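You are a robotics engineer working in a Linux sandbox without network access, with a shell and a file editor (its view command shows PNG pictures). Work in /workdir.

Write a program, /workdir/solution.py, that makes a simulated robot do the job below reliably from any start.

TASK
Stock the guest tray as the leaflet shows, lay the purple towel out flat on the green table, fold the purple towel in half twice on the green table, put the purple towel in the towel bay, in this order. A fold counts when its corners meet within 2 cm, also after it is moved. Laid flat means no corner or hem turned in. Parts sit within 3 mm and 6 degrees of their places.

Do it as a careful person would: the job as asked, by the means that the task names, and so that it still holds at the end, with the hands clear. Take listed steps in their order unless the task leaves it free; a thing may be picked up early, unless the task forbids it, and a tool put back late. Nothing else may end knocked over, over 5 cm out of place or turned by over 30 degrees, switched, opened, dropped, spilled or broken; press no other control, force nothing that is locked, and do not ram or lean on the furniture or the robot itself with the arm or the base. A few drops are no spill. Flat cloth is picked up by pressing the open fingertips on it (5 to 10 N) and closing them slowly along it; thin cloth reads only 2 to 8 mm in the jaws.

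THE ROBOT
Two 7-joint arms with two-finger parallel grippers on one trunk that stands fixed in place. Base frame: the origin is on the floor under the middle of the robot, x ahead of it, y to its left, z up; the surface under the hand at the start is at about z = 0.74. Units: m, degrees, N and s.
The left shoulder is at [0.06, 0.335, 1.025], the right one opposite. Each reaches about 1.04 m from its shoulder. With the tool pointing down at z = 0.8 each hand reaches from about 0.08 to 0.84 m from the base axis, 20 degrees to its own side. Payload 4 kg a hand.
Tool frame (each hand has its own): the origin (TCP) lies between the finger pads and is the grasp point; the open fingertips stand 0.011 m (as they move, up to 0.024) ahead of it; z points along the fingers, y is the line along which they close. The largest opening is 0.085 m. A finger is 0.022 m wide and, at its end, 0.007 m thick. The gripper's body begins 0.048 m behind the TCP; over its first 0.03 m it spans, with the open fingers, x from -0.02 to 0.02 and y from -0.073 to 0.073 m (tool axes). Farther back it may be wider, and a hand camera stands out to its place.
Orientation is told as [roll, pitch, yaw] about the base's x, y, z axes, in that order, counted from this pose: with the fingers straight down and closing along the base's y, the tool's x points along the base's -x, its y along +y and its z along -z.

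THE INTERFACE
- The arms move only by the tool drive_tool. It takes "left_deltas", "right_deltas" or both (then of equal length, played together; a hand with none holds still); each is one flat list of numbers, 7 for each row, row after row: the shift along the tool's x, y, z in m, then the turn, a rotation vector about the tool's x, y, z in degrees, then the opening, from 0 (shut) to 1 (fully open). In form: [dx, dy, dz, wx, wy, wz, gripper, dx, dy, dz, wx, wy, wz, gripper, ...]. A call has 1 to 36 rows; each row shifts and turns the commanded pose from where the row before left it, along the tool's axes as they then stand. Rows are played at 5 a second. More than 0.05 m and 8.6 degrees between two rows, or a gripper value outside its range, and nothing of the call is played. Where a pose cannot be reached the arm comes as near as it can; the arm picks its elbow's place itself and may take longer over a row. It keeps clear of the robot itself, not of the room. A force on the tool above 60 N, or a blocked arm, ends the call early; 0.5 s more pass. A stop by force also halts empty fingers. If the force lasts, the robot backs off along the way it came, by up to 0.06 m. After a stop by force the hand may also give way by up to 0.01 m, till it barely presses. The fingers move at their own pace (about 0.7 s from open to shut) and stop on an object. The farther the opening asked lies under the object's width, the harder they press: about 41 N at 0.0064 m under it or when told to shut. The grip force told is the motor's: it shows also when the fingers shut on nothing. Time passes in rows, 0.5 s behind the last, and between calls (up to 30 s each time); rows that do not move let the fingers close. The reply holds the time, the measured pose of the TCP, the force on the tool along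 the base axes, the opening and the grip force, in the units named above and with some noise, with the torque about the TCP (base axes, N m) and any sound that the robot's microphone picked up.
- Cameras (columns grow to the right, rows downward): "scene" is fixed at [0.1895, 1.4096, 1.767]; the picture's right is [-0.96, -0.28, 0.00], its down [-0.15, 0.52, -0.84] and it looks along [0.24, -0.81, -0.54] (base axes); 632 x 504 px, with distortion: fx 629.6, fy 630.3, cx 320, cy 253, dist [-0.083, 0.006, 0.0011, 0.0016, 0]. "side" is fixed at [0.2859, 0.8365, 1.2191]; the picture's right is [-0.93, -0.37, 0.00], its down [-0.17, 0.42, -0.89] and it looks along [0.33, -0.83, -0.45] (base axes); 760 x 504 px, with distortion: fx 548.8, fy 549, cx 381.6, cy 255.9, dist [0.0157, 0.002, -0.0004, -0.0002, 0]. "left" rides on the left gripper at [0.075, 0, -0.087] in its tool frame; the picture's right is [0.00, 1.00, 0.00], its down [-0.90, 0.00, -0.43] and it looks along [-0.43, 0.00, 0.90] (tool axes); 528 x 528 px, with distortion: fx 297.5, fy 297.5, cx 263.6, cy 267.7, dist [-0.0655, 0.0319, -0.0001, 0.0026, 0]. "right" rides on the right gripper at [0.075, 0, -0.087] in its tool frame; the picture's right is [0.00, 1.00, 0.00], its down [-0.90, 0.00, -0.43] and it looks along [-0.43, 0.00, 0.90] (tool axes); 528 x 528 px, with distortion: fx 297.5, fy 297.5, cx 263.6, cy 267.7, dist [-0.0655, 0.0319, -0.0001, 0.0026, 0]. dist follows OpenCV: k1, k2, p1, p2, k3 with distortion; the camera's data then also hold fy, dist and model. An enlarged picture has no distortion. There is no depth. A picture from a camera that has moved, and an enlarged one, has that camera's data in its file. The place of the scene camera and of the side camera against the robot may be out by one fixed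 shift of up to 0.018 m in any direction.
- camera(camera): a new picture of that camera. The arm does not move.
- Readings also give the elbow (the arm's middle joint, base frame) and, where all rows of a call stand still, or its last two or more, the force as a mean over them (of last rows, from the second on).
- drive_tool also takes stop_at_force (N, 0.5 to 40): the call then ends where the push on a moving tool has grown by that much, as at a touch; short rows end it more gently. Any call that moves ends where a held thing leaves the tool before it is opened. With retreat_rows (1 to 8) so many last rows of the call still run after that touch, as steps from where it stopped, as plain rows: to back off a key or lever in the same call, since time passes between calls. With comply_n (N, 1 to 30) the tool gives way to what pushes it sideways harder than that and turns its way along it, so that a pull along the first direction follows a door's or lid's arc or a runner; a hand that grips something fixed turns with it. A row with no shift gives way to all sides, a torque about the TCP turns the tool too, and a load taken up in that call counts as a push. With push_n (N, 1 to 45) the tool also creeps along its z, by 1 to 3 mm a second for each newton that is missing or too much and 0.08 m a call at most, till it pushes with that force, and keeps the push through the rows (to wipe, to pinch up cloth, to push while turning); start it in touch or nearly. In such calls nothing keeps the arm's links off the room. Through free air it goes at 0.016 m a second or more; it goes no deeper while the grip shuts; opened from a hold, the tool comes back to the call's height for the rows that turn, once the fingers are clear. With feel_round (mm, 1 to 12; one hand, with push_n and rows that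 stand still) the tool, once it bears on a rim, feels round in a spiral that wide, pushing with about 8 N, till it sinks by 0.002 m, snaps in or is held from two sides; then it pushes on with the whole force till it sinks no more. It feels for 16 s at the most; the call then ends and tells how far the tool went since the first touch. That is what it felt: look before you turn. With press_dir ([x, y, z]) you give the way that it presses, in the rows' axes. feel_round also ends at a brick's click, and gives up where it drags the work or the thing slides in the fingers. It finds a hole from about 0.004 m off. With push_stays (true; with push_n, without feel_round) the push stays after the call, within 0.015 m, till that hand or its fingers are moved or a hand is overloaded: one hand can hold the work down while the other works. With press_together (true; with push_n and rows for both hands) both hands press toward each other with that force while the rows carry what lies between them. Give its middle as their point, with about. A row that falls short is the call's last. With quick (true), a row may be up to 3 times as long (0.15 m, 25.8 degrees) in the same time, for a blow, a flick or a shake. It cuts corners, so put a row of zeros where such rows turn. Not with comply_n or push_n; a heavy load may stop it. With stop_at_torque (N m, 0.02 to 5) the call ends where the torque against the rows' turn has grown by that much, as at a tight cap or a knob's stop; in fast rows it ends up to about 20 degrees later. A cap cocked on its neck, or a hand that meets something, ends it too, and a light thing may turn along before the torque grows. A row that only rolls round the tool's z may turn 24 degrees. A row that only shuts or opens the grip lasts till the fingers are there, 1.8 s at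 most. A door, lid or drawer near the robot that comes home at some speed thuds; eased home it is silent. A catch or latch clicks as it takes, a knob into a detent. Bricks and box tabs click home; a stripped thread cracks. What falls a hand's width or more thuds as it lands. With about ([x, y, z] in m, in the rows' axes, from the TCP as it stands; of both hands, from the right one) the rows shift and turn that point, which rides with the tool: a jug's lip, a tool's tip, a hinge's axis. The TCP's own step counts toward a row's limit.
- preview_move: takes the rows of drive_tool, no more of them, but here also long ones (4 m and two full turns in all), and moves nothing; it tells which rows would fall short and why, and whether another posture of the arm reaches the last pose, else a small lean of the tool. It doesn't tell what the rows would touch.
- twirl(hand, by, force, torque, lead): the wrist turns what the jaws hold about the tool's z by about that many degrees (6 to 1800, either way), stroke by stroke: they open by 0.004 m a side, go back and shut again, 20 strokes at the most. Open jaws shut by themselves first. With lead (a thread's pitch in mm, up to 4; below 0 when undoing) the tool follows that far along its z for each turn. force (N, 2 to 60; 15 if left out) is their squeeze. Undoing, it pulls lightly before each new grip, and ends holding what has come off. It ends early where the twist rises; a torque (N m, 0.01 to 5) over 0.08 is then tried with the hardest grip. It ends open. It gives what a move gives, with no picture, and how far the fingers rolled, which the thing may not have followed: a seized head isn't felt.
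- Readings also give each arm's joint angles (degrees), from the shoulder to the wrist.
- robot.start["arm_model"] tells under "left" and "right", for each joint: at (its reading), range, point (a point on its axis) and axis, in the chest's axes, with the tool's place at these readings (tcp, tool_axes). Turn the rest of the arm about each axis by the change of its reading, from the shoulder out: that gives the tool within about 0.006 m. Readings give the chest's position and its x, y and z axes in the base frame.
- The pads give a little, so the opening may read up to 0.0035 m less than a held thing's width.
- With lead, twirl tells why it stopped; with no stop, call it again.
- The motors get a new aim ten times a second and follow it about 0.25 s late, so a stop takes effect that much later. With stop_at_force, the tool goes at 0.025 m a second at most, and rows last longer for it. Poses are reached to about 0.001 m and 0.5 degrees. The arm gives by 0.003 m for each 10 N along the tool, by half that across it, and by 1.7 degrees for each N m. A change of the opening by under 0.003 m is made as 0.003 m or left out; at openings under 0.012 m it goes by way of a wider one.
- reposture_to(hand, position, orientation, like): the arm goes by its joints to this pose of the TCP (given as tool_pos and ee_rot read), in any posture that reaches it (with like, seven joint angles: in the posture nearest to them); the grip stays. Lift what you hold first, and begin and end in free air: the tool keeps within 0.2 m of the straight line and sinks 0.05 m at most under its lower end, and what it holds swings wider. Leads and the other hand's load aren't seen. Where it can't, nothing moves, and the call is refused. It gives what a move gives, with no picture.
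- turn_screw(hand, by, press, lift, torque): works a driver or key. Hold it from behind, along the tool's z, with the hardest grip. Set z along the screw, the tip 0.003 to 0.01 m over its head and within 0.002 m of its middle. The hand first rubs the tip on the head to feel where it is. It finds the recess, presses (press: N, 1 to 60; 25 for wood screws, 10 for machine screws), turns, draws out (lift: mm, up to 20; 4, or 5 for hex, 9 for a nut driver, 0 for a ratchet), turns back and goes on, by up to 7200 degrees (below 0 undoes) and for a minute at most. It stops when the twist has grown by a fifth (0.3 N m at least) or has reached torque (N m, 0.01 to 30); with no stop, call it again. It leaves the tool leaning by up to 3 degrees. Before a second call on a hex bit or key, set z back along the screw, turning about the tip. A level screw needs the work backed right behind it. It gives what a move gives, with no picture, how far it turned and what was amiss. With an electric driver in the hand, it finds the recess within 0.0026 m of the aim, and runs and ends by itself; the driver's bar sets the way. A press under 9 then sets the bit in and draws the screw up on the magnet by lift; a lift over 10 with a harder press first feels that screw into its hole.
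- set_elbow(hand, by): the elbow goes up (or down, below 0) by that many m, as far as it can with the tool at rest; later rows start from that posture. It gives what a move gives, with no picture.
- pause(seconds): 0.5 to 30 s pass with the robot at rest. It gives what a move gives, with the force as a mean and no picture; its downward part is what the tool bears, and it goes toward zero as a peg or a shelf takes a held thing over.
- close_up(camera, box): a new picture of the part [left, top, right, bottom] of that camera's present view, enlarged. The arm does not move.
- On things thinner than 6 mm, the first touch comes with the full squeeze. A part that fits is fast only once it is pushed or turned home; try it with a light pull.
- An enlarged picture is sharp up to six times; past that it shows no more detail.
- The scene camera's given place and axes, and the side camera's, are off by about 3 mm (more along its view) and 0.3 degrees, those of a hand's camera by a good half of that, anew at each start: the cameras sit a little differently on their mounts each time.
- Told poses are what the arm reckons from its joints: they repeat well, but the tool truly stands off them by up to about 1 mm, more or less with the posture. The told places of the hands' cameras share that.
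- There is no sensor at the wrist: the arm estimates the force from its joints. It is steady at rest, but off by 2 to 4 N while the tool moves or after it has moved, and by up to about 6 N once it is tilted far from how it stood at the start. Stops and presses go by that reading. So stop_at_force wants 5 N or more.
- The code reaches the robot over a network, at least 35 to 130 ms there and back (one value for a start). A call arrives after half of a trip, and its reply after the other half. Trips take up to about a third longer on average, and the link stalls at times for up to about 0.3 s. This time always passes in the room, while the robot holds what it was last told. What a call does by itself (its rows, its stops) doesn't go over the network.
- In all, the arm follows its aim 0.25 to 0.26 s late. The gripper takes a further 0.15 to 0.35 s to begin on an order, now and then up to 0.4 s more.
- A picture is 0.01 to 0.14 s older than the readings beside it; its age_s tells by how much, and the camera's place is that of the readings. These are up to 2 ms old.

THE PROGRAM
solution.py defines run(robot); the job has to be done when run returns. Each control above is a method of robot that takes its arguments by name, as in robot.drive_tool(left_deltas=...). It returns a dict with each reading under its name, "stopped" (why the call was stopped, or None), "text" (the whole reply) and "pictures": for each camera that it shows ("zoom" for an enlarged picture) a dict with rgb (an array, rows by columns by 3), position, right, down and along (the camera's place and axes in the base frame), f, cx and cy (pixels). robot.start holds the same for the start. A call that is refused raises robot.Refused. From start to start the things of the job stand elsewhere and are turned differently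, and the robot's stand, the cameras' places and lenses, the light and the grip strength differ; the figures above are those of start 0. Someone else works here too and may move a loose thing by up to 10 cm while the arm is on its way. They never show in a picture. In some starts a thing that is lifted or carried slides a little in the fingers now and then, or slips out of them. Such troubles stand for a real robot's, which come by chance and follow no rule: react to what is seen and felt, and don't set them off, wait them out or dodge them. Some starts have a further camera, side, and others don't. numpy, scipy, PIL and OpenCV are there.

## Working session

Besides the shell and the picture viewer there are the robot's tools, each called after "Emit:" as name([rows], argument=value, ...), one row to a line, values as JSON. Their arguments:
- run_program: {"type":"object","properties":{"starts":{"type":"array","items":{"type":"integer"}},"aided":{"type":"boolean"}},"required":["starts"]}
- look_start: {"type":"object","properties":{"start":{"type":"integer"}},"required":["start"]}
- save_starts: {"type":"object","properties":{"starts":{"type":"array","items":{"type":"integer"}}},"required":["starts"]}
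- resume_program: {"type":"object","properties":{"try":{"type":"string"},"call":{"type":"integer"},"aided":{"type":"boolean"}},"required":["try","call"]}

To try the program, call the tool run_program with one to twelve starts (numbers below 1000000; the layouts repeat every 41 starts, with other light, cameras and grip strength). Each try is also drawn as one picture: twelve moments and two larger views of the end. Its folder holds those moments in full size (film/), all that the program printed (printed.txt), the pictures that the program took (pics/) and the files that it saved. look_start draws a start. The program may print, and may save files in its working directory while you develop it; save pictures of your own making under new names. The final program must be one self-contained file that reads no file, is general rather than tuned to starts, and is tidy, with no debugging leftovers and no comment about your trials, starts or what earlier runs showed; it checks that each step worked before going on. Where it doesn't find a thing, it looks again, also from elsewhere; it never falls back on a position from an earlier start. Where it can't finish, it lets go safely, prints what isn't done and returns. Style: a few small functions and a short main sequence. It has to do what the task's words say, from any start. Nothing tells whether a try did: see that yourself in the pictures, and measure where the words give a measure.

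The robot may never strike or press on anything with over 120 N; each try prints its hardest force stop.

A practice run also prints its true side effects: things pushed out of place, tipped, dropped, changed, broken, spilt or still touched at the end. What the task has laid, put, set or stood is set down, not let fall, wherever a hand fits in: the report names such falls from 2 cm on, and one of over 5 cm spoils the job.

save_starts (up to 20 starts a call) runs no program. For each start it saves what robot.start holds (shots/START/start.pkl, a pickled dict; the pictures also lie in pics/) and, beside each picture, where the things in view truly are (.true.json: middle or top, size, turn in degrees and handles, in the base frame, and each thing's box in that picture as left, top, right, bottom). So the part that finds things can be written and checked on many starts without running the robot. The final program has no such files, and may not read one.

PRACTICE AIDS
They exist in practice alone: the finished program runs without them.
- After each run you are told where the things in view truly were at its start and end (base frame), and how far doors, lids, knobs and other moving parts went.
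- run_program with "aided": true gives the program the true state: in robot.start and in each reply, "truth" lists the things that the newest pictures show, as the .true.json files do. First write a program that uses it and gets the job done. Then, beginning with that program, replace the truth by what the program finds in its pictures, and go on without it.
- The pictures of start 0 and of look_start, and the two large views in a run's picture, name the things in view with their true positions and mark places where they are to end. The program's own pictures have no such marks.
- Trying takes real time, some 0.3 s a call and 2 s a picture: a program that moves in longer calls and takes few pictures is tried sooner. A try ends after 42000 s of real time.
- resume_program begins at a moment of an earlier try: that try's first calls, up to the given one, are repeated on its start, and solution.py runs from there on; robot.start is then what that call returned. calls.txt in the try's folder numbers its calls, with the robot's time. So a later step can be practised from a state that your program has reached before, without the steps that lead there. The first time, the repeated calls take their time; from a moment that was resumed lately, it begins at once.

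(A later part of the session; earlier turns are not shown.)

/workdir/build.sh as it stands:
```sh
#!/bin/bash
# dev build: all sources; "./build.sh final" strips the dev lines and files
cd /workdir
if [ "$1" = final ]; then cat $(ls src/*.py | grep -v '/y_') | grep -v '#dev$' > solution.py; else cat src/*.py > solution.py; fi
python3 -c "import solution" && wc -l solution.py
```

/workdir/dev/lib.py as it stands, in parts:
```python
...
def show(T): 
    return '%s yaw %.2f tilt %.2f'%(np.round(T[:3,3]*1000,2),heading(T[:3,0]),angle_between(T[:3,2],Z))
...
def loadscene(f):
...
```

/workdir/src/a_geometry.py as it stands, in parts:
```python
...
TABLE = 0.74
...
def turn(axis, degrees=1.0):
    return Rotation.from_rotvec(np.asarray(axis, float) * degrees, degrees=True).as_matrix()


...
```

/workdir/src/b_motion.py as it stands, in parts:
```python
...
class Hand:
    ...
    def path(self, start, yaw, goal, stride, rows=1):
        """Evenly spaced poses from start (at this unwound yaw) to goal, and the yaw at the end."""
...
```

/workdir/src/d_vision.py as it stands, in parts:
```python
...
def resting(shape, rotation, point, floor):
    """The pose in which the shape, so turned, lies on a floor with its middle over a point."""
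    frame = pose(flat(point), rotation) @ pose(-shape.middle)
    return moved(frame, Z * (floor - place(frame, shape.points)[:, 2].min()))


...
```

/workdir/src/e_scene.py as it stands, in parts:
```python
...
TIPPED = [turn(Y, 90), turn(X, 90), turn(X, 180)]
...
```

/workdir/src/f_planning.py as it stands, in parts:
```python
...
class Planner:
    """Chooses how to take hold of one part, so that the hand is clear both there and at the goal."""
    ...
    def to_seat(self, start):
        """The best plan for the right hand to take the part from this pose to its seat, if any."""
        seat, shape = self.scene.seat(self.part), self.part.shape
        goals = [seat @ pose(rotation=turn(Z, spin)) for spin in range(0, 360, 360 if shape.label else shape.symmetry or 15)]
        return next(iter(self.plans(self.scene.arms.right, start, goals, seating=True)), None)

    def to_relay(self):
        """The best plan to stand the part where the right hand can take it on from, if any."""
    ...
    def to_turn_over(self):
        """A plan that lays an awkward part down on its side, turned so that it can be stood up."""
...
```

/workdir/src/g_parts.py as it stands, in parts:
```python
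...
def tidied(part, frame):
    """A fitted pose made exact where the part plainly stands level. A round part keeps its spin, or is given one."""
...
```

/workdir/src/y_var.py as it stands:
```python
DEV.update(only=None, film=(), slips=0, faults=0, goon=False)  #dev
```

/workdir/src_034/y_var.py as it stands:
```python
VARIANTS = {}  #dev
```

```bash
cd /workdir && cat dev/lib.py && cat dev/sub.py && ls runs | tail -30 && ls runs/034_start10 | head -50
```

```text
import sys,glob,types
sys.path.insert(0,'/workdir/dev')
from common import load,truth,sheet,label
import pickle, time
exec(''.join(open(f).read() for f in sorted(glob.glob('/workdir/src/*.py'))))
np.set_printoptions(precision=4,suppress=True,linewidth=200)
def draw(view,items,scale=2,crop=None,im=None):
    im=cv2.resize(np.uint8(np.clip(view.rgb,0,1)*255),None,fx=scale,fy=scale,interpolation=cv2.INTER_CUBIC)
    for shape,frame in items:
        p,n,r=outline(shape,frame,view)
        for (u,v),s in zip(view.project(p),view.sees(p)):
            if abs(u)<2000 and abs(v)<2000: cv2.circle(im,(int(round((u+.5)*scale-.5)),int(round((v+.5)*scale-.5))),1 if scale>2 else 0,(255,0,0) if s else (0,0,255),-1)
    if crop is not None:
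        c,h=crop; u,v=(view.project(c)*scale).astype(int); h=int(h*scale)
        im=cv2.copyMakeBorder(im,h,h,h,h,cv2.BORDER_CONSTANT); u=np.clip(u,0,im.shape[1]-2*h); v=np.clip(v,0,im.shape[0]-2*h); im=im[v:v+2*h,u:u+2*h]
    return im
def balance(v,g=None):
    g=np.float32((0.6,0.75,0.66)/v.table_colour()) if g is None else g
    v.rgb=v.rgb*g; return g
def show(T): 
    return '%s yaw %.2f tilt %.2f'%(np.round(T[:3,3]*1000,2),heading(T[:3,0]),angle_between(T[:3,2],Z))
def toolof(d,h): return pose(d[h+'_tool_pos'],Rotation.from_euler('xyz',d[h+'_ee_rot'],degrees=True).as_matrix()@DOWN)
def survey_views(s,run='013'):
    P=pickle.load(open(f'runs/{run}_start{s}/survey.pkl','rb')); d=load(s); V={}
    for h in('left','right'):
        shots=[(d['pictures'][h],toolof(d,h),JAWS)]+[(p,p['tool'],p['width']) for p in P if p['hand']==h]
        m=camera_mount(shots); g=(0.6,0.75,0.66)/np.median([View(*x,m).table_colour() for x in shots],0)
        V[h]=[View(*x,m,g) for x in shots]; V[h+'m']=m
    return V
NAMES={'green rinsing cup':CUP,'green cup lid':LID,'toothbrush box':BOX,'white soap dish':DISH,'yellow soap bar':SOAP,'shampoo bottle':BLUE_BOTTLE,'body wash bottle':PINK_BOTTLE,'guest tray':TRAY,'leaflet':LEAFLET}
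class FakeRobot:
    class Refused(Exception): pass
def loadscene(f):
    d=pickle.load(open(f,'rb')); r=FakeRobot(); r.start=d['latest']; sc=Scene(Arms(r))
    for t,(n,F,lost,seated) in zip([sc.tray,sc.board,sc.leaflet,*sc.parts],d['things']):
        t.frame,t.lost=F,lost
        if seated is not None: t.seated=seated
    sc.holders=[Thing('holder',HOLDER,F) for F in d['holders']]
    N=GRID.shape[0]*GRID.shape[1]; sc.table,sc.bare,sc.towel=[np.unpackbits(m)[:N].reshape(GRID.shape[:2])>0 for m in d['maps']]
    sc.mounts={h:d['mounts'][h.name] for h in sc.arms.hands}; sc.balances={h:d['balances'][h.name] for h in sc.arms.hands}
    return sc
import json
def run_view(d,sc,f):
    """View from a run's saved picture; f = basename like 041_left"""
    h=f.split('_')[1]; hand=getattr(sc.arms,h); s=int(d.rstrip('/').split('start')[-1])
    def cam(p): return pose(p['position'],np.array([p['right'],p['down'],p['along']]).T)
    p=json.load(open(f'{d}/pics/{f}.json')); p['rgb']=cv2.imread(f'{d}/pics/{f}.png')[...,::-1].copy()
    p0=json.load(open(f'{d}/pics/000_{h}.json'))
    s0=load(s); rel=inverse(cam(s0['pictures'][h]))@toolof(s0,h)
    return View(p,cam(p)@rel,JAWS,sc.mounts[hand],sc.balances[hand])
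def sub(p,a,b):
    p='/workdir/src/'+p; s=open(p).read(); assert s.count(a)==1,(p,a,s.count(a)); open(p,'w').write(s.replace(a,b))
def func(p,name,new):
    """replace a top-level def (or method when name is indented)"""
    import re
    p='/workdir/src/'+p; s=open(p).read(); ind=len(name)-len(name.lstrip())
    m=re.search(r'^%sdef %s\(.*\n(?:(?:%s.*|\s*)\n)*'%(' '*ind,name.strip(),' '*(ind+1)),s+'\n',re.M); assert m,(p,name)
    body=m.group(0); tail=body[len(body.rstrip('\n')):]
    open(p,'w').write((s[:m.start()]+(new.strip('\n')+tail if new.strip() else '')+s[m.end():]).rstrip('\n')+'\n')
022_start8
023_start10
023_start13
023_start20
023_start4
023_start5
023_start8
024_start13
025_start20
026_start10
027_start13
028_start20
029_start10
030_start13
031_start20
032_start10
033_start0
033_start10
033_start13
033_start20
033_start4
033_start5
033_start8
034_start0
034_start10
034_start13
034_start20
034_start4
034_start5
034_start8
calls.txt
film
film.png
log.txt
pics
printed.txt
s011.pkl
solution.py
t014_look.jpg
t019_letgo.jpg
t026_look.jpg
t031_letgo.jpg
t038_look.jpg
t044_letgo.jpg
t051_look.jpg
t056_lifted.jpg
t059_in.jpg
t061_letgo.jpg
t064_stowed.jpg
w014.pkl
w026.pkl
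w038.pkl
w051.pkl
w064.pkl
```

```bash
cd /workdir && cat > dev/t27.py <<'E'
import sys; sys.path.insert(0,'dev')
from lib import *
for s in (0,13,20,10):
    sc=loadscene(f'runs/034_start{s}/s011.pkl')
    for part in sc.parts:
        t=time.time()
        if part.frame is None: print(s,part.name,'none'); continue
        part.frame=tidied(part,part.frame)
        pl=Planner(sc,part)
        p=pl.to_relay()
        o=p and pl.to_seat(p.goal)
        print(s,part.name,show(part.frame),p and (p.hand.name,round(p.cost,2)),o and round(o.cost,2),round(time.time()-t,1))
        if o: part.frame=o.goal; part.seated=True
sc=loadscene('runs/034_start0/s011.pkl')
for part in sc.parts[:3]+sc.parts[4:7]:
  for tip in TIPPED:
    old=part.frame
    part.frame=resting(part.shape,turn(Z,40)@tip,np.array([0.55,0.2,0]),TABLE); t=time.time()
    part.frame=tidied(part,part.frame)
    pl=Planner(sc,part); p=pl.to_relay(); q=None if p else pl.to_turn_over()
    print(part.name,show(part.frame),'relay',p and (p.hand.name,round(p.cost,2)),'turn',q and (q.hand.name,round(q.cost,2)),round(time.time()-t,1))
    part.frame=old
E
timeout 550 python3 dev/t27.py
```

```text
0 cup [564.6  403.92 746.34] yaw 5.14 tilt 0.00 ('left', np.float64(0.24)) 0.4 0.7
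0 lid [407.01 394.25 750.11] yaw 5.87 tilt 0.00 ('left', np.float64(0.02)) 0.67 0.7
0 toothbrush box [647.69 360.42 747.36] yaw 89.83 tilt 0.00 ('left', np.float64(0.11)) 0.48 0.2
0 toothbrush box [650.24 420.45 746.82] yaw 87.79 tilt 0.00 ('left', np.float64(0.11)) 1.55 0.2
0 soap dish [365.12 254.55 745.99] yaw 49.63 tilt 4.91 ('left', np.float64(1.21)) 3.34 0.4
0 soap [490.93 306.15 747.58] yaw 87.96 tilt 0.00 ('left', np.float64(0.29)) 2.64 0.4
0 shampoo [640.4  285.77 747.69] yaw 1.91 tilt 0.00 ('left', np.float64(0.01)) 0.74 0.3
0 body wash [570.49 288.25 748.34] yaw 2.92 tilt 0.00 ('left', np.float64(0.02)) 2.2 0.3
13 cup [356.29 397.99 743.99] yaw 0.08 tilt 9.23 ('left', np.float64(1.06)) 0.28 0.6
13 lid [462.67 382.29 749.18] yaw 4.38 tilt 0.00 ('left', np.float64(0.02)) 0.55 0.7
13 toothbrush box [638.11 393.55 748.16] yaw 87.53 tilt 0.00 ('left', np.float64(0.11)) 0.34 0.2
13 toothbrush box [634.41 333.44 746.79] yaw 86.69 tilt 0.00 ('left', np.float64(0.11)) 1.16 0.2
13 soap dish [371.71 281.58 746.75] yaw 162.05 tilt 0.00 ('left', np.float64(1.57)) 3.25 0.4
13 soap [477.59 281.36 747.67] yaw 87.33 tilt 0.00 ('left', np.float64(0.29)) 2.5 0.4
13 shampoo [688.43 240.9  742.26] yaw -0.86 tilt 0.00 ('left', np.float64(0.02)) 0.88 0.4
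13 body wash [556.36 262.79 748.64] yaw -1.22 tilt 0.00 ('left', np.float64(0.02)) 2.35 0.3
20 cup [574.97 330.38 746.5 ] yaw -2.77 tilt 8.48 ('left', np.float64(0.08)) 0.52 0.7
20 lid [477.8  329.35 749.75] yaw 0.62 tilt 0.00 ('left', np.float64(0.01)) 0.79 0.7
20 toothbrush box [649.41 275.96 746.05] yaw 84.84 tilt 0.00 ('left', np.float64(0.11)) 0.63 0.2
20 toothbrush box [654.55 335.65 744.98] yaw 86.71 tilt 0.00 ('left', np.float64(0.11)) 2.45 0.4
20 soap dish [365.72 345.51 746.41] yaw 115.70 tilt 5.37 ('left', np.float64(2.12)) 3.52 0.5
20 soap [368.67 209.82 746.85] yaw 5.15 tilt 9.93 ('left', np.float64(1.23)) 2.75 0.4
20 shampoo [638.87 201.26 746.37] yaw -1.42 tilt 0.00 ('left', np.float64(0.02)) 0.79 0.3
20 body wash [404.36 259.84 748.99] yaw -0.59 tilt 0.00 ('left', np.float64(0.02)) 2.25 0.3
10 cup [407.91 239.7  746.92] yaw -3.19 tilt 0.00 ('left', np.float64(0.02)) 0.37 0.7
10 lid [500.31 225.8  747.52] yaw -0.05 tilt 0.00 ('left', np.float64(0.01)) 0.64 0.7
10 toothbrush box [677.23 190.13 745.82] yaw 90.61 tilt 0.00 ('left', np.float64(0.11)) 0.46 0.2
10 toothbrush box [675.12 250.44 745.96] yaw 91.15 tilt 0.00 ('left', np.float64(0.11)) 1.34 0.2
10 soap dish [419.88 126.56 746.45] yaw 133.69 tilt 0.00 ('left', np.float64(0.58)) 3.36 0.3
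10 soap [523.81 125.88 746.1 ] yaw 91.57 tilt 0.00 ('left', np.float64(0.07)) 2.62 0.3
10 shampoo [674.36 114.72 745.56] yaw -0.42 tilt 0.00 ('left', np.float64(0.01)) 0.76 0.4
10 body wash [604.32 113.04 746.19] yaw -3.89 tilt 0.00 ('left', np.float64(0.02)) 2.28 1.5
cup [521.27 175.9  768.  ] yaw 40.00 tilt 90.00 relay ('left', np.float64(8.62)) turn None 0.5
cup [525.9  228.73 768.  ] yaw -50.00 tilt 90.00 relay ('left', np.float64(4.37)) turn None 0.4
cup [550. 200. 815.] yaw 40.00 tilt 180.00 relay None turn ('left', np.float64(7.53)) 1.6
lid [539.28 191.   769.  ] yaw 40.00 tilt 90.00 relay None turn ('left', np.float64(3.78)) 1.1
lid [541.   210.72 769.  ] yaw -50.00 tilt 90.00 relay ('left', np.float64(3.57)) turn None 0.4
lid [550. 200. 768.] yaw 40.00 tilt 180.00 relay None turn ('left', np.float64(7.37)) 1.8
toothbrush box [488.72 148.58 752.  ] yaw 40.00 tilt 90.00 relay ('left', np.float64(5.79)) turn None 0.1
toothbrush box [498.58 261.28 749.  ] yaw 40.00 tilt 90.00 relay ('left', np.float64(4.85)) turn None 0.1
toothbrush box [550. 200. 900.] yaw 40.00 tilt 180.00 relay None turn ('left', np.float64(7.07)) 0.5
soap dish [543.11 194.21 777.  ] yaw 40.00 tilt 90.00 relay None turn ('left', np.float64(4.69)) 0.9
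soap dish [544.21 206.89 765.  ] yaw 40.00 tilt 90.00 relay None turn ('left', np.float64(3.65)) 0.9
soap dish [550. 200. 758.] yaw 40.00 tilt 180.00 relay None turn ('left', np.float64(8.17)) 0.7
soap [540.81 192.29 771.  ] yaw 40.00 tilt 90.00 relay None turn ('left', np.float64(3.78)) 0.7
soap [542.29 209.19 759.  ] yaw 40.00 tilt 90.00 relay ('left', np.float64(4.62)) turn None 0.1
soap [550. 200. 764.] yaw 40.00 tilt 180.00 relay None turn ('left', np.float64(7.27)) 0.7
shampoo [517.06 172.36 755.  ] yaw 40.00 tilt 90.00 relay ('left', np.float64(5.05)) turn None 0.2
shampoo [522.36 232.94 755.  ] yaw -50.00 tilt 90.00 relay ('left', np.float64(4.11)) turn None 0.2
shampoo [550. 200. 826.] yaw 40.00 tilt 180.00 relay None turn ('left', np.float64(8.48)) 1.6
```

```bash
cd /workdir && echo "DEV.update(only=None, film=(), slips=0, faults=0, goon=True)  #dev" > src/y_var.py && ./build.sh
```

```text
1828 solution.py
```

Emit:
run_program(starts=[0,10,11,13,15,20,24], aided=true)

```text
start 0: the program ran to its end; ended at 672 s after 356 calls; force stops 0; side effects: none; picture: runs/035_start0/film.png
truly, at the start (base frame, m): guest tray middle [0.596, -0.404, 0.753], turned 20.0 degrees; green rinsing cup middle [0.565, 0.404, 0.784], turned -92.0 degrees; green cup lid middle [0.408, 0.394, 0.761], turned 3.0 degrees; shampoo bottle middle [0.641, 0.286, 0.79], turned -92.0 degrees; body wash bottle middle [0.571, 0.289, 0.79], turned -92.0 degrees; white soap dish middle [0.366, 0.254, 0.755], turned 50.0 degrees; yellow soap bar middle [0.492, 0.306, 0.759], turned -92.0 degrees; toothbrush box middle [0.651, 0.421, 0.827], turned -92.0 degrees; toothbrush box middle [0.649, 0.361, 0.827], turned -92.0 degrees; purple towel middle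 [0.604, 0.005, 0.754], its own corners [[0.731, 0.129, 0.743], [0.484, 0.175, 0.744], [0.489, -0.117, 0.743], [0.687, -0.168, 0.758]], 62% lying open; green table top [0.72, 0.0, 0.74], turned -90.0 degrees; towel bay top [0.619, -0.47, 0.745], turned 20.0 degrees; grey parts board middle [0.529, 0.35, 0.753], turned -92.0 degrees; leaflet middle [0.874, 0.087, 0.873], turned -105.0 degrees
truly, at the end (base frame, m): guest tray middle [0.596, -0.404, 0.753], turned 19.0 degrees; green rinsing cup middle [0.493, -0.297, 0.791], turned -109.0 degrees; green cup lid middle [0.493, -0.298, 0.836], turned 2.0 degrees; shampoo bottle middle [0.588, -0.338, 0.788], turned 19.0 degrees; body wash bottle middle [0.645, -0.317, 0.788], turned 21.0 degrees; white soap dish middle [0.519, -0.361, 0.769], turned 19.0 degrees; yellow soap bar middle [0.519, -0.361, 0.776], turned -161.0 degrees; toothbrush box middle [0.616, -0.246, 0.825], turned -160.0 degrees; toothbrush box middle [0.56, -0.266, 0.825], turned -161.0 degrees; purple towel middle [0.618, -0.467, 0.758], its own corners [[0.569, -0.57, 0.757], [0.575, -0.57, 0.764], [0.57, -0.554, 0.748], [0.573, -0.561, 0.753]], 26% lying open; green table top [0.72, 0.0, 0.74], turned -90.0 degrees; towel bay top [0.619, -0.47, 0.745], turned 19.0 degrees; grey parts board middle [0.529, 0.35, 0.753], turned -92.0 degrees
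Trouble: the tray is no longer where it was

start 10: the program ran to its end; ended at 1063 s after 567 calls; force stops 0; side effects: none; picture: runs/035_start10/film.png
truly, at the start (base frame, m): guest tray middle [0.731, -0.587, 0.753], turned 29.0 degrees; green rinsing cup middle [0.409, 0.241, 0.784], turned 68.0 degrees; green cup lid middle [0.501, 0.226, 0.761], turned -89.0 degrees; shampoo bottle middle [0.674, 0.116, 0.79], turned -89.0 degrees; body wash bottle middle [0.604, 0.114, 0.79], turned -89.0 degrees; white soap dish middle [0.42, 0.127, 0.756], turned -46.0 degrees; yellow soap bar middle [0.524, 0.127, 0.759], turned -89.0 degrees; toothbrush box middle [0.675, 0.251, 0.827], turned -89.0 degrees; toothbrush box middle [0.677, 0.191, 0.827], turned -89.0 degrees; purple towel middle [0.646, -0.116, 0.754], its own corners [[0.778, 0.001, 0.743], [0.534, 0.058, 0.744], [0.526, -0.233, 0.743], [0.722, -0.293, 0.758]], 63% lying open; green table top [0.77, -0.15, 0.74], turned -90.0 degrees; towel bay top [0.765, -0.649, 0.745], turned 29.0 degrees; grey parts board middle [0.557, 0.173, 0.753], turned -89.0 degrees
truly, at the end (base frame, m): guest tray middle [0.731, -0.587, 0.753], turned 29.0 degrees; green rinsing cup middle [0.613, -0.499, 0.791], turned 67.0 degrees; green cup lid middle [0.613, -0.5, 0.836], turned -96.0 degrees; shampoo bottle middle [0.712, -0.524, 0.788], turned 29.0 degrees; body wash bottle middle [0.43, -0.099, 0.783], turned 19.0 degrees; white soap dish middle [0.649, -0.558, 0.769], turned -151.0 degrees; yellow soap bar middle [0.649, -0.559, 0.776], turned -152.0 degrees; toothbrush box middle [0.726, -0.428, 0.825], turned -151.0 degrees; toothbrush box middle [0.673, -0.457, 0.825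], turned -152.0 degrees; purple towel middle [0.77, -0.654, 0.762], its own corners [[0.721, -0.737, 0.756], [0.714, -0.743, 0.771], [0.71, -0.728, 0.748], [0.72, -0.734, 0.751]], 25% lying open; green table top [0.77, -0.15, 0.74], turned -90.0 degrees; towel bay top [0.765, -0.649, 0.745], turned 29.0 degrees; grey parts board middle [0.557, 0.173, 0.753], turned -88.0 degrees
Trouble: stopped in row 5 (right hand): the held thing left the tool; the commanded pose is now the measured one
Trouble: stopped in row 10 (right hand): the held thing left the tool; the commanded pose is now the measured one
Trouble: stopped in row 24 (right hand): the held thing left the tool; the commanded pose is now the measured one
Trouble: stopped in row 30 (right hand): the held thing left the tool; the commanded pose is now the measured one
Trouble: the tray is no longer where it was
Trouble: the tray is no longer where it was
Trouble: the tray is no longer where it was
Trouble: the tray is no longer where it was
Trouble: stopped in row 5 (right hand): the held thing left the tool; the commanded pose is now the measured one
Trouble: the towel does not lie flat

start 11: the program ran to its end; ended at 627 s after 335 calls; force stops 0; side effects: none; picture: runs/035_start11/film.png
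truly, at the start (base frame, m): guest tray middle [0.508, -0.523, 0.753], turned -51.0 degrees; green rinsing cup middle [0.511, 0.314, 0.784], turned -91.0 degrees; green cup lid middle [0.421, 0.315, 0.761], turned -91.0 degrees; shampoo bottle middle [0.283, 0.321, 0.755], turned -89.0 degrees; body wash bottle middle [0.519, 0.199, 0.79], turned -91.0 degrees; white soap dish middle [0.327, 0.177, 0.756], turned -108.0 degrees; yellow soap bar middle [0.44, 0.215, 0.759], turned -91.0 degrees; toothbrush box middle [0.596, 0.333, 0.827], turned -91.0 degrees; toothbrush box middle [0.595, 0.273, 0.827], turned -91.0 degrees; purple towel middle [0.489, -0.127, 0.754], its own corners [[0.636, -0.029, 0.743], [0.401, 0.061, 0.744], [0.355, -0.228, 0.743], [0.541, -0.312, 0.758]], 63% lying open; green table top [0.67, -0.1, 0.74], turned -90.0 degrees; towel bay top [0.453, -0.567, 0.745], turned -51.0 degrees; grey parts board middle [0.475, 0.259, 0.753], turned -91.0 degrees; leaflet middle [0.841, -0.031, 0.873], turned -98.0 degrees
truly, at the end (base frame, m): guest tray middle [0.508, -0.523, 0.753], turned -51.0 degrees; green rinsing cup middle [0.574, -0.39, 0.791], turned -97.0 degrees; green cup lid middle [0.574, -0.391, 0.836], turned -100.0 degrees; shampoo bottle middle [0.568, -0.492, 0.788], turned -51.0 degrees; body wash bottle middle [0.607, -0.541, 0.788], turned -50.0 degrees; white soap dish middle [0.523, -0.435, 0.769], turned 129.0 degrees; yellow soap bar middle [0.522, -0.436, 0.776], turned -51.0 degrees; toothbrush box middle [0.663, -0.49, 0.825], turned -51.0 degrees; toothbrush box middle [0.625, -0.442, 0.825], turned -51.0 degrees; purple towel middle [0.451, -0.566, 0.758], its own corners [[0.44, -0.672, 0.758], [0.441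, -0.666, 0.771], [0.43, -0.671, 0.748], [0.441, -0.675, 0.752]], 28% lying open; green table top [0.67, -0.1, 0.74], turned -90.0 degrees; towel bay top [0.453, -0.567, 0.745], turned -51.0 degrees; grey parts board middle [0.475, 0.259, 0.753], turned -91.0 degrees

start 13: the program ran to its end; ended at 705 s after 395 calls; force stops 0; side effects: none; picture: runs/035_start13/film.png
truly, at the start (base frame, m): guest tray middle [0.686, -0.429, 0.753], turned 78.0 degrees; green rinsing cup middle [0.351, 0.398, 0.782], turned 171.0 degrees; green cup lid middle [0.462, 0.383, 0.761], turned -93.0 degrees; shampoo bottle middle [0.688, 0.241, 0.783], turned 0.0 degrees; body wash bottle middle [0.556, 0.263, 0.79], turned -93.0 degrees; white soap dish middle [0.371, 0.283, 0.756], turned -18.0 degrees; yellow soap bar middle [0.477, 0.282, 0.759], turned -93.0 degrees; toothbrush box middle [0.638, 0.394, 0.827], turned -93.0 degrees; toothbrush box middle [0.635, 0.334, 0.827], turned -93.0 degrees; purple towel middle [0.582, -0.002, 0.754], its own corners [[0.696, 0.133, 0.743], [0.446, 0.155, 0.744], [0.48, -0.135, 0.743], [0.682, -0.166, 0.758]], 62% lying open; green table top [0.72, 0.0, 0.74], turned -90.0 degrees; towel bay top [0.755, -0.443, 0.745], turned 78.0 degrees; grey parts board middle [0.514, 0.325, 0.753], turned -93.0 degrees; leaflet middle [0.867, 0.029, 0.873], turned -77.0 degrees
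truly, at the end (base frame, m): guest tray middle [0.686, -0.429, 0.753], turned 78.0 degrees; green rinsing cup middle [0.542, -0.461, 0.791], turned 164.0 degrees; green cup lid middle [0.543, -0.461, 0.836], turned -87.0 degrees; shampoo bottle middle [0.625, -0.402, 0.788], turned 77.0 degrees; body wash bottle middle [0.637, -0.341, 0.788], turned 79.0 degrees; white soap dish middle [0.61, -0.472, 0.769], turned -102.0 degrees; yellow soap bar middle [0.61, -0.472, 0.776], turned -102.0 degrees; toothbrush box middle [0.562, -0.329, 0.825], turned -102.0 degrees; toothbrush box middle [0.549, -0.388, 0.825], turned -102.0 degrees; purple towel middle [0.755, -0.443, 0.758], its own corners [[0.661, -0.496, 0.757], [0.656, -0.486, 0.765], [0.662, -0.489, 0.748], [0.664, -0.499, 0.752]], 27% lying open; green table top [0.72, 0.0, 0.74], turned -90.0 degrees; towel bay top [0.755, -0.443, 0.745], turned 78.0 degrees; grey parts board middle [0.514, 0.325, 0.753], turned -93.0 degrees
truly, parts that move: brown carton front bottom flap turns from 90 (shut) to 0 (open) degrees: 0 at the start, 0 to 0 on the way, 0 at the end; brown carton back bottom flap turns from 90 (shut) to 0 (open) degrees: 0 at the start, 0 to 0 on the way, 0 at the end
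Trouble: the tray is no longer where it was
Trouble: the tray is no longer where it was

start 15: the program ran to its end; ended at 996 s after 592 calls; force stops 2, the hardest at 77 N; side effects: none; picture: runs/035_start15/film.png
truly, at the start (base frame, m): guest tray middle [0.744, -0.578, 0.753], turned 39.0 degrees; green rinsing cup middle [0.608, 0.287, 0.784], turned -90.0 degrees; green cup lid middle [0.518, 0.288, 0.761], turned -90.0 degrees; shampoo bottle middle [0.687, 0.171, 0.79], turned -90.0 degrees; body wash bottle middle [0.617, 0.172, 0.79], turned -90.0 degrees; white soap dish middle [0.407, 0.177, 0.754], turned 158.0 degrees; yellow soap bar middle [0.432, 0.306, 0.759], turned -104.0 degrees; toothbrush box middle [0.693, 0.306, 0.827], turned -90.0 degrees; toothbrush box middle [0.692, 0.246, 0.827], turned -90.0 degrees; purple towel middle [0.582, -0.121, 0.754], its own corners [[0.709, 0.002, 0.743], [0.462, 0.048, 0.744], [0.468, -0.244, 0.743], [0.666, -0.294, 0.758]], 62% lying open; green table top [0.77, -0.1, 0.74], turned -90.0 degrees; towel bay top [0.788, -0.633, 0.745], turned 39.0 degrees
truly, at the end (base frame, m): guest tray middle [0.502, -0.133, 0.753], turned 62.0 degrees; green rinsing cup middle [0.354, -0.125, 0.791], turned -80.0 degrees; green cup lid middle [0.354, -0.126, 0.836], turned -86.0 degrees; shampoo bottle middle [0.45, -0.09, 0.788], turned 62.0 degrees; body wash bottle middle [0.414, -0.067, 0.809], turned -129.0 degrees; white soap dish middle [0.417, -0.153, 0.769], turned 62.0 degrees; yellow soap bar middle [0.415, -0.149, 0.776], turned -117.0 degrees; toothbrush box middle [0.382, -0.057, 0.825], turned -118.0 degrees; toothbrush box middle [0.41, -0.003, 0.825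], turned -118.0 degrees; purple towel middle [0.502, 0.041, 0.755], its own corners [[0.685, -0.058, 0.743], [0.462, 0.13, 0.743], [0.345, 0.124, 0.736], [0.434, -0.009, 0.803]], 43% lying open; green table top [0.77, -0.1, 0.74], turned -90.0 degrees; towel bay top [0.564, -0.165, 0.745], turned 62.0 degrees; grey parts board middle [0.572, 0.232, 0.753], turned -90.0 degrees
Trouble: the tray is no longer where it was
Trouble: the tray is no longer where it was
Trouble: the tray is no longer where it was
Trouble: the tray is no longer where it was
Trouble: the body wash is no longer where it was
Trouble: the left hand fell short
Trouble: the left hand fell short
Trouble: the left hand fell short
Trouble: the left hand fell short
Trouble: the left hand fell short
Trouble: stopped in row 4 (left hand): the force on the tool passed its limit at 60 N (the readings are from after the stop); the commanded pose is now the measured one
Trouble: the towel is not folded in half
Trouble: the towel is not folded in half
Trouble: the towel is not folded in half
Trouble: the towel is not folded in half
Trouble: the towel is not folded in half twice
Trouble: the towel is not folded in half twice
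Trouble: the towel is not folded in half twice
Trouble: the towel is not folded in half twice
Trouble: the towel is not folded in half twice
Trouble: the towel does not lie within the bay
Trouble: the towel does not lie within the bay
Trouble: the towel does not lie within the bay
Trouble: the towel does not lie within the bay
Trouble: the towel does not lie within the bay

start 20: the program ran to its end; ended at 815 s after 453 calls; force stops 0; side effects: none; picture: runs/035_start20/film.png
truly, at the start (base frame, m): guest tray middle [0.583, -0.528, 0.753], turned -41.0 degrees; green rinsing cup middle [0.57, 0.322, 0.784], turned -94.0 degrees; green cup lid middle [0.48, 0.329, 0.761], turned -94.0 degrees; shampoo bottle middle [0.641, 0.201, 0.79], turned -94.0 degrees; body wash bottle middle [0.407, 0.26, 0.79], turned 80.0 degrees; white soap dish middle [0.367, 0.346, 0.754], turned 115.0 degrees; yellow soap bar middle [0.369, 0.209, 0.758], turned 6.0 degrees; toothbrush box middle [0.656, 0.336, 0.827], turned -94.0 degrees; toothbrush box middle [0.652, 0.276, 0.827], turned -94.0 degrees; purple towel middle [0.548, -0.073, 0.754], its own corners [[0.697, 0.021, 0.743], [0.465, 0.117, 0.744], [0.411, -0.17, 0.743], [0.594, -0.26, 0.758]], 63% lying open; green table top [0.72, -0.1, 0.74], turned -90.0 degrees; towel bay top [0.537, -0.58, 0.745], turned -41.0 degrees; grey parts board middle [0.531, 0.27, 0.753], turned -94.0 degrees
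truly, at the end (base frame, m): guest tray middle [0.583, -0.528, 0.753], turned -41.0 degrees; green rinsing cup middle [0.625, -0.386, 0.791], turned -104.0 degrees; green cup lid middle [0.625, -0.385, 0.836], turned -94.0 degrees; shampoo bottle middle [0.638, -0.487, 0.788], turned -41.0 degrees; body wash bottle middle [0.683, -0.528, 0.788], turned -39.0 degrees; white soap dish middle [0.583, -0.44, 0.769], turned -41.0 degrees; yellow soap bar middle [0.582, -0.44, 0.776], turned -41.0 degrees; toothbrush box middle [0.685, -0.429, 0.825], turned -41.0 degrees; toothbrush box middle [0.73, -0.468, 0.825], turned -41.0 degrees; purple towel middle [0.542, -0.573, 0.758], its own corners [[0.433, -0.583, 0.759], [0.433, -0.571, 0.768], [0.438, -0.575, 0.748], [0.434, -0.58, 0.753]], 27% lying open; green table top [0.72, -0.1, 0.74], turned -90.0 degrees; towel bay top [0.537, -0.58, 0.745], turned -41.0 degrees; grey parts board middle [0.53, 0.27, 0.753], turned -94.0 degrees
Trouble: stopped in row 8 (right hand): the held thing left the tool; the commanded pose is now the measured one
Trouble: the toothbrush box would not go into its seat
Trouble: stopped in row 5 (left hand): the held thing left the tool; the commanded pose is now the measured one
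Trouble: the tray is no longer where it was

start 24: the program ran to its end; ended at 2506 s after 1403 calls; force stops 1, the hardest at 61 N; side effects: none; picture: runs/035_start24/film.png
truly, at the start (base frame, m): guest tray middle [0.671, -0.319, 0.753], turned -96.0 degrees; green rinsing cup middle [0.656, 0.382, 0.784], turned -88.0 degrees; green cup lid middle [0.566, 0.379, 0.761], turned -88.0 degrees; shampoo bottle middle [0.74, 0.269, 0.79], turned -88.0 degrees; body wash bottle middle [0.67, 0.267, 0.79], turned -88.0 degrees; white soap dish middle [0.454, 0.365, 0.754], turned 130.0 degrees; yellow soap bar middle [0.487, 0.259, 0.759], turned 75.0 degrees; toothbrush box middle [0.741, 0.404, 0.827], turned -88.0 degrees; toothbrush box middle [0.742, 0.344, 0.827], turned -88.0 degrees; purple towel middle [0.626, 0.012, 0.754], its own corners [[0.787, 0.085, 0.743], [0.571, 0.213, 0.744], [0.476, -0.063, 0.743], [0.645, -0.178, 0.758]], 63% lying open; green table top [0.82, 0.0, 0.74], turned -90.0 degrees; towel bay top [0.601, -0.311, 0.745], turned -96.0 degrees; grey parts board middle [0.623, 0.326, 0.753], turned -88.0 degrees
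truly, at the end (base frame, m): guest tray middle [0.67, -0.32, 0.753], turned -96.0 degrees; green rinsing cup middle [0.421, 0.144, 0.777], turned -123.0 degrees; green cup lid middle [0.739, -0.283, 0.774], turned -137.0 degrees; shampoo bottle middle [0.733, -0.341, 0.788], turned -96.0 degrees; body wash bottle middle [0.727, -0.402, 0.788], turned -97.0 degrees; white soap dish middle [0.458, 0.041, 0.777], turned -129.0 degrees; yellow soap bar middle [0.458, -0.181, 0.752], turned 62.0 degrees; toothbrush box middle [0.803, -0.406, 0.825], turned -96.0 degrees; toothbrush box middle [0.81, -0.348, 0.825], turned -96.0 degrees; purple towel middle [0.58, 0.002, 0.751], its own corners [[0.751, 0.121, 0.743], [0.446, 0.165, 0.774], [0.44, -0.138, 0.757], [0.674, -0.168, 0.755]], 76% lying open; green table top [0.82, 0.0, 0.74], turned -90.0 degrees; towel bay top [0.601, -0.312, 0.745], turned -96.0 degrees; grey parts board middle [0.623, 0.326, 0.753], turned -88.0 degrees
truly, parts that move: brown carton left bottom flap turns from 90 (shut) to 0 (open) degrees: 0 at the start, 0 to 0 on the way, 0 at the end; brown carton front bottom flap turns from 90 (shut) to 0 (open) degrees: 0 at the start, 0 to 0 on the way, 0 at the end; brown carton back bottom flap turns from 90 (shut) to 0 (open) degrees: 0 at the start, 0 to 0 on the way, 0 at the end; brown carton right bottom flap turns from 90 (shut) to 0 (open) degrees: -0 at the start, -0 to -0 on the way, -0 at the end
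Trouble: the cup could not be stood up
Trouble: the cup could not be stood up
Trouble: the cup could not be stood up
Trouble: stopped in row 6 (left hand): the held thing left the tool; the commanded pose is now the measured one
Trouble: the cup could not be stood up
Trouble: the lid does not sit in its place
Trouble: neither hand can get at the lid
Trouble: the lid does not sit in its place
Trouble: stopped in row 10 (right hand): the held thing left the tool; the commanded pose is now the measured one
Trouble: the lid lies otherwise than it seemed
Trouble: the soap dish could not be stood up
Trouble: the soap dish could not be stood up
Trouble: the soap dish could not be stood up
Trouble: the soap dish could not be stood up
Trouble: the soap dish could not be stood up
Trouble: the soap would not go into its seat
Trouble: the soap would not go into its seat
Trouble: the soap would not go into its seat
Trouble: the soap would not go into its seat
Trouble: the right hand fell short
Trouble: the left hand fell short
Trouble: the left hand fell short
Trouble: the left hand fell short
Trouble: the left hand fell short
Trouble: stopped in row 3 (left hand): the force on the tool passed its limit at 61 N (the readings are from after the stop); the commanded pose is now the measured one
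Trouble: the towel is not folded in half
Trouble: the towel is not folded in half
Trouble: the towel is not folded in half
Trouble: the towel is not folded in half
Trouble: the towel is not folded in half
Trouble: the towel is not folded in half twice
Trouble: the towel is not folded in half twice
Trouble: the towel is not folded in half twice
Trouble: the towel is not folded in half twice
Trouble: the towel is not folded in half twice
Trouble: the towel does not lie within the bay
Trouble: the towel does not lie within the bay
Trouble: the towel does not lie within the bay
Trouble: the towel does not lie within the bay
Trouble: the towel does not lie within the bay
```

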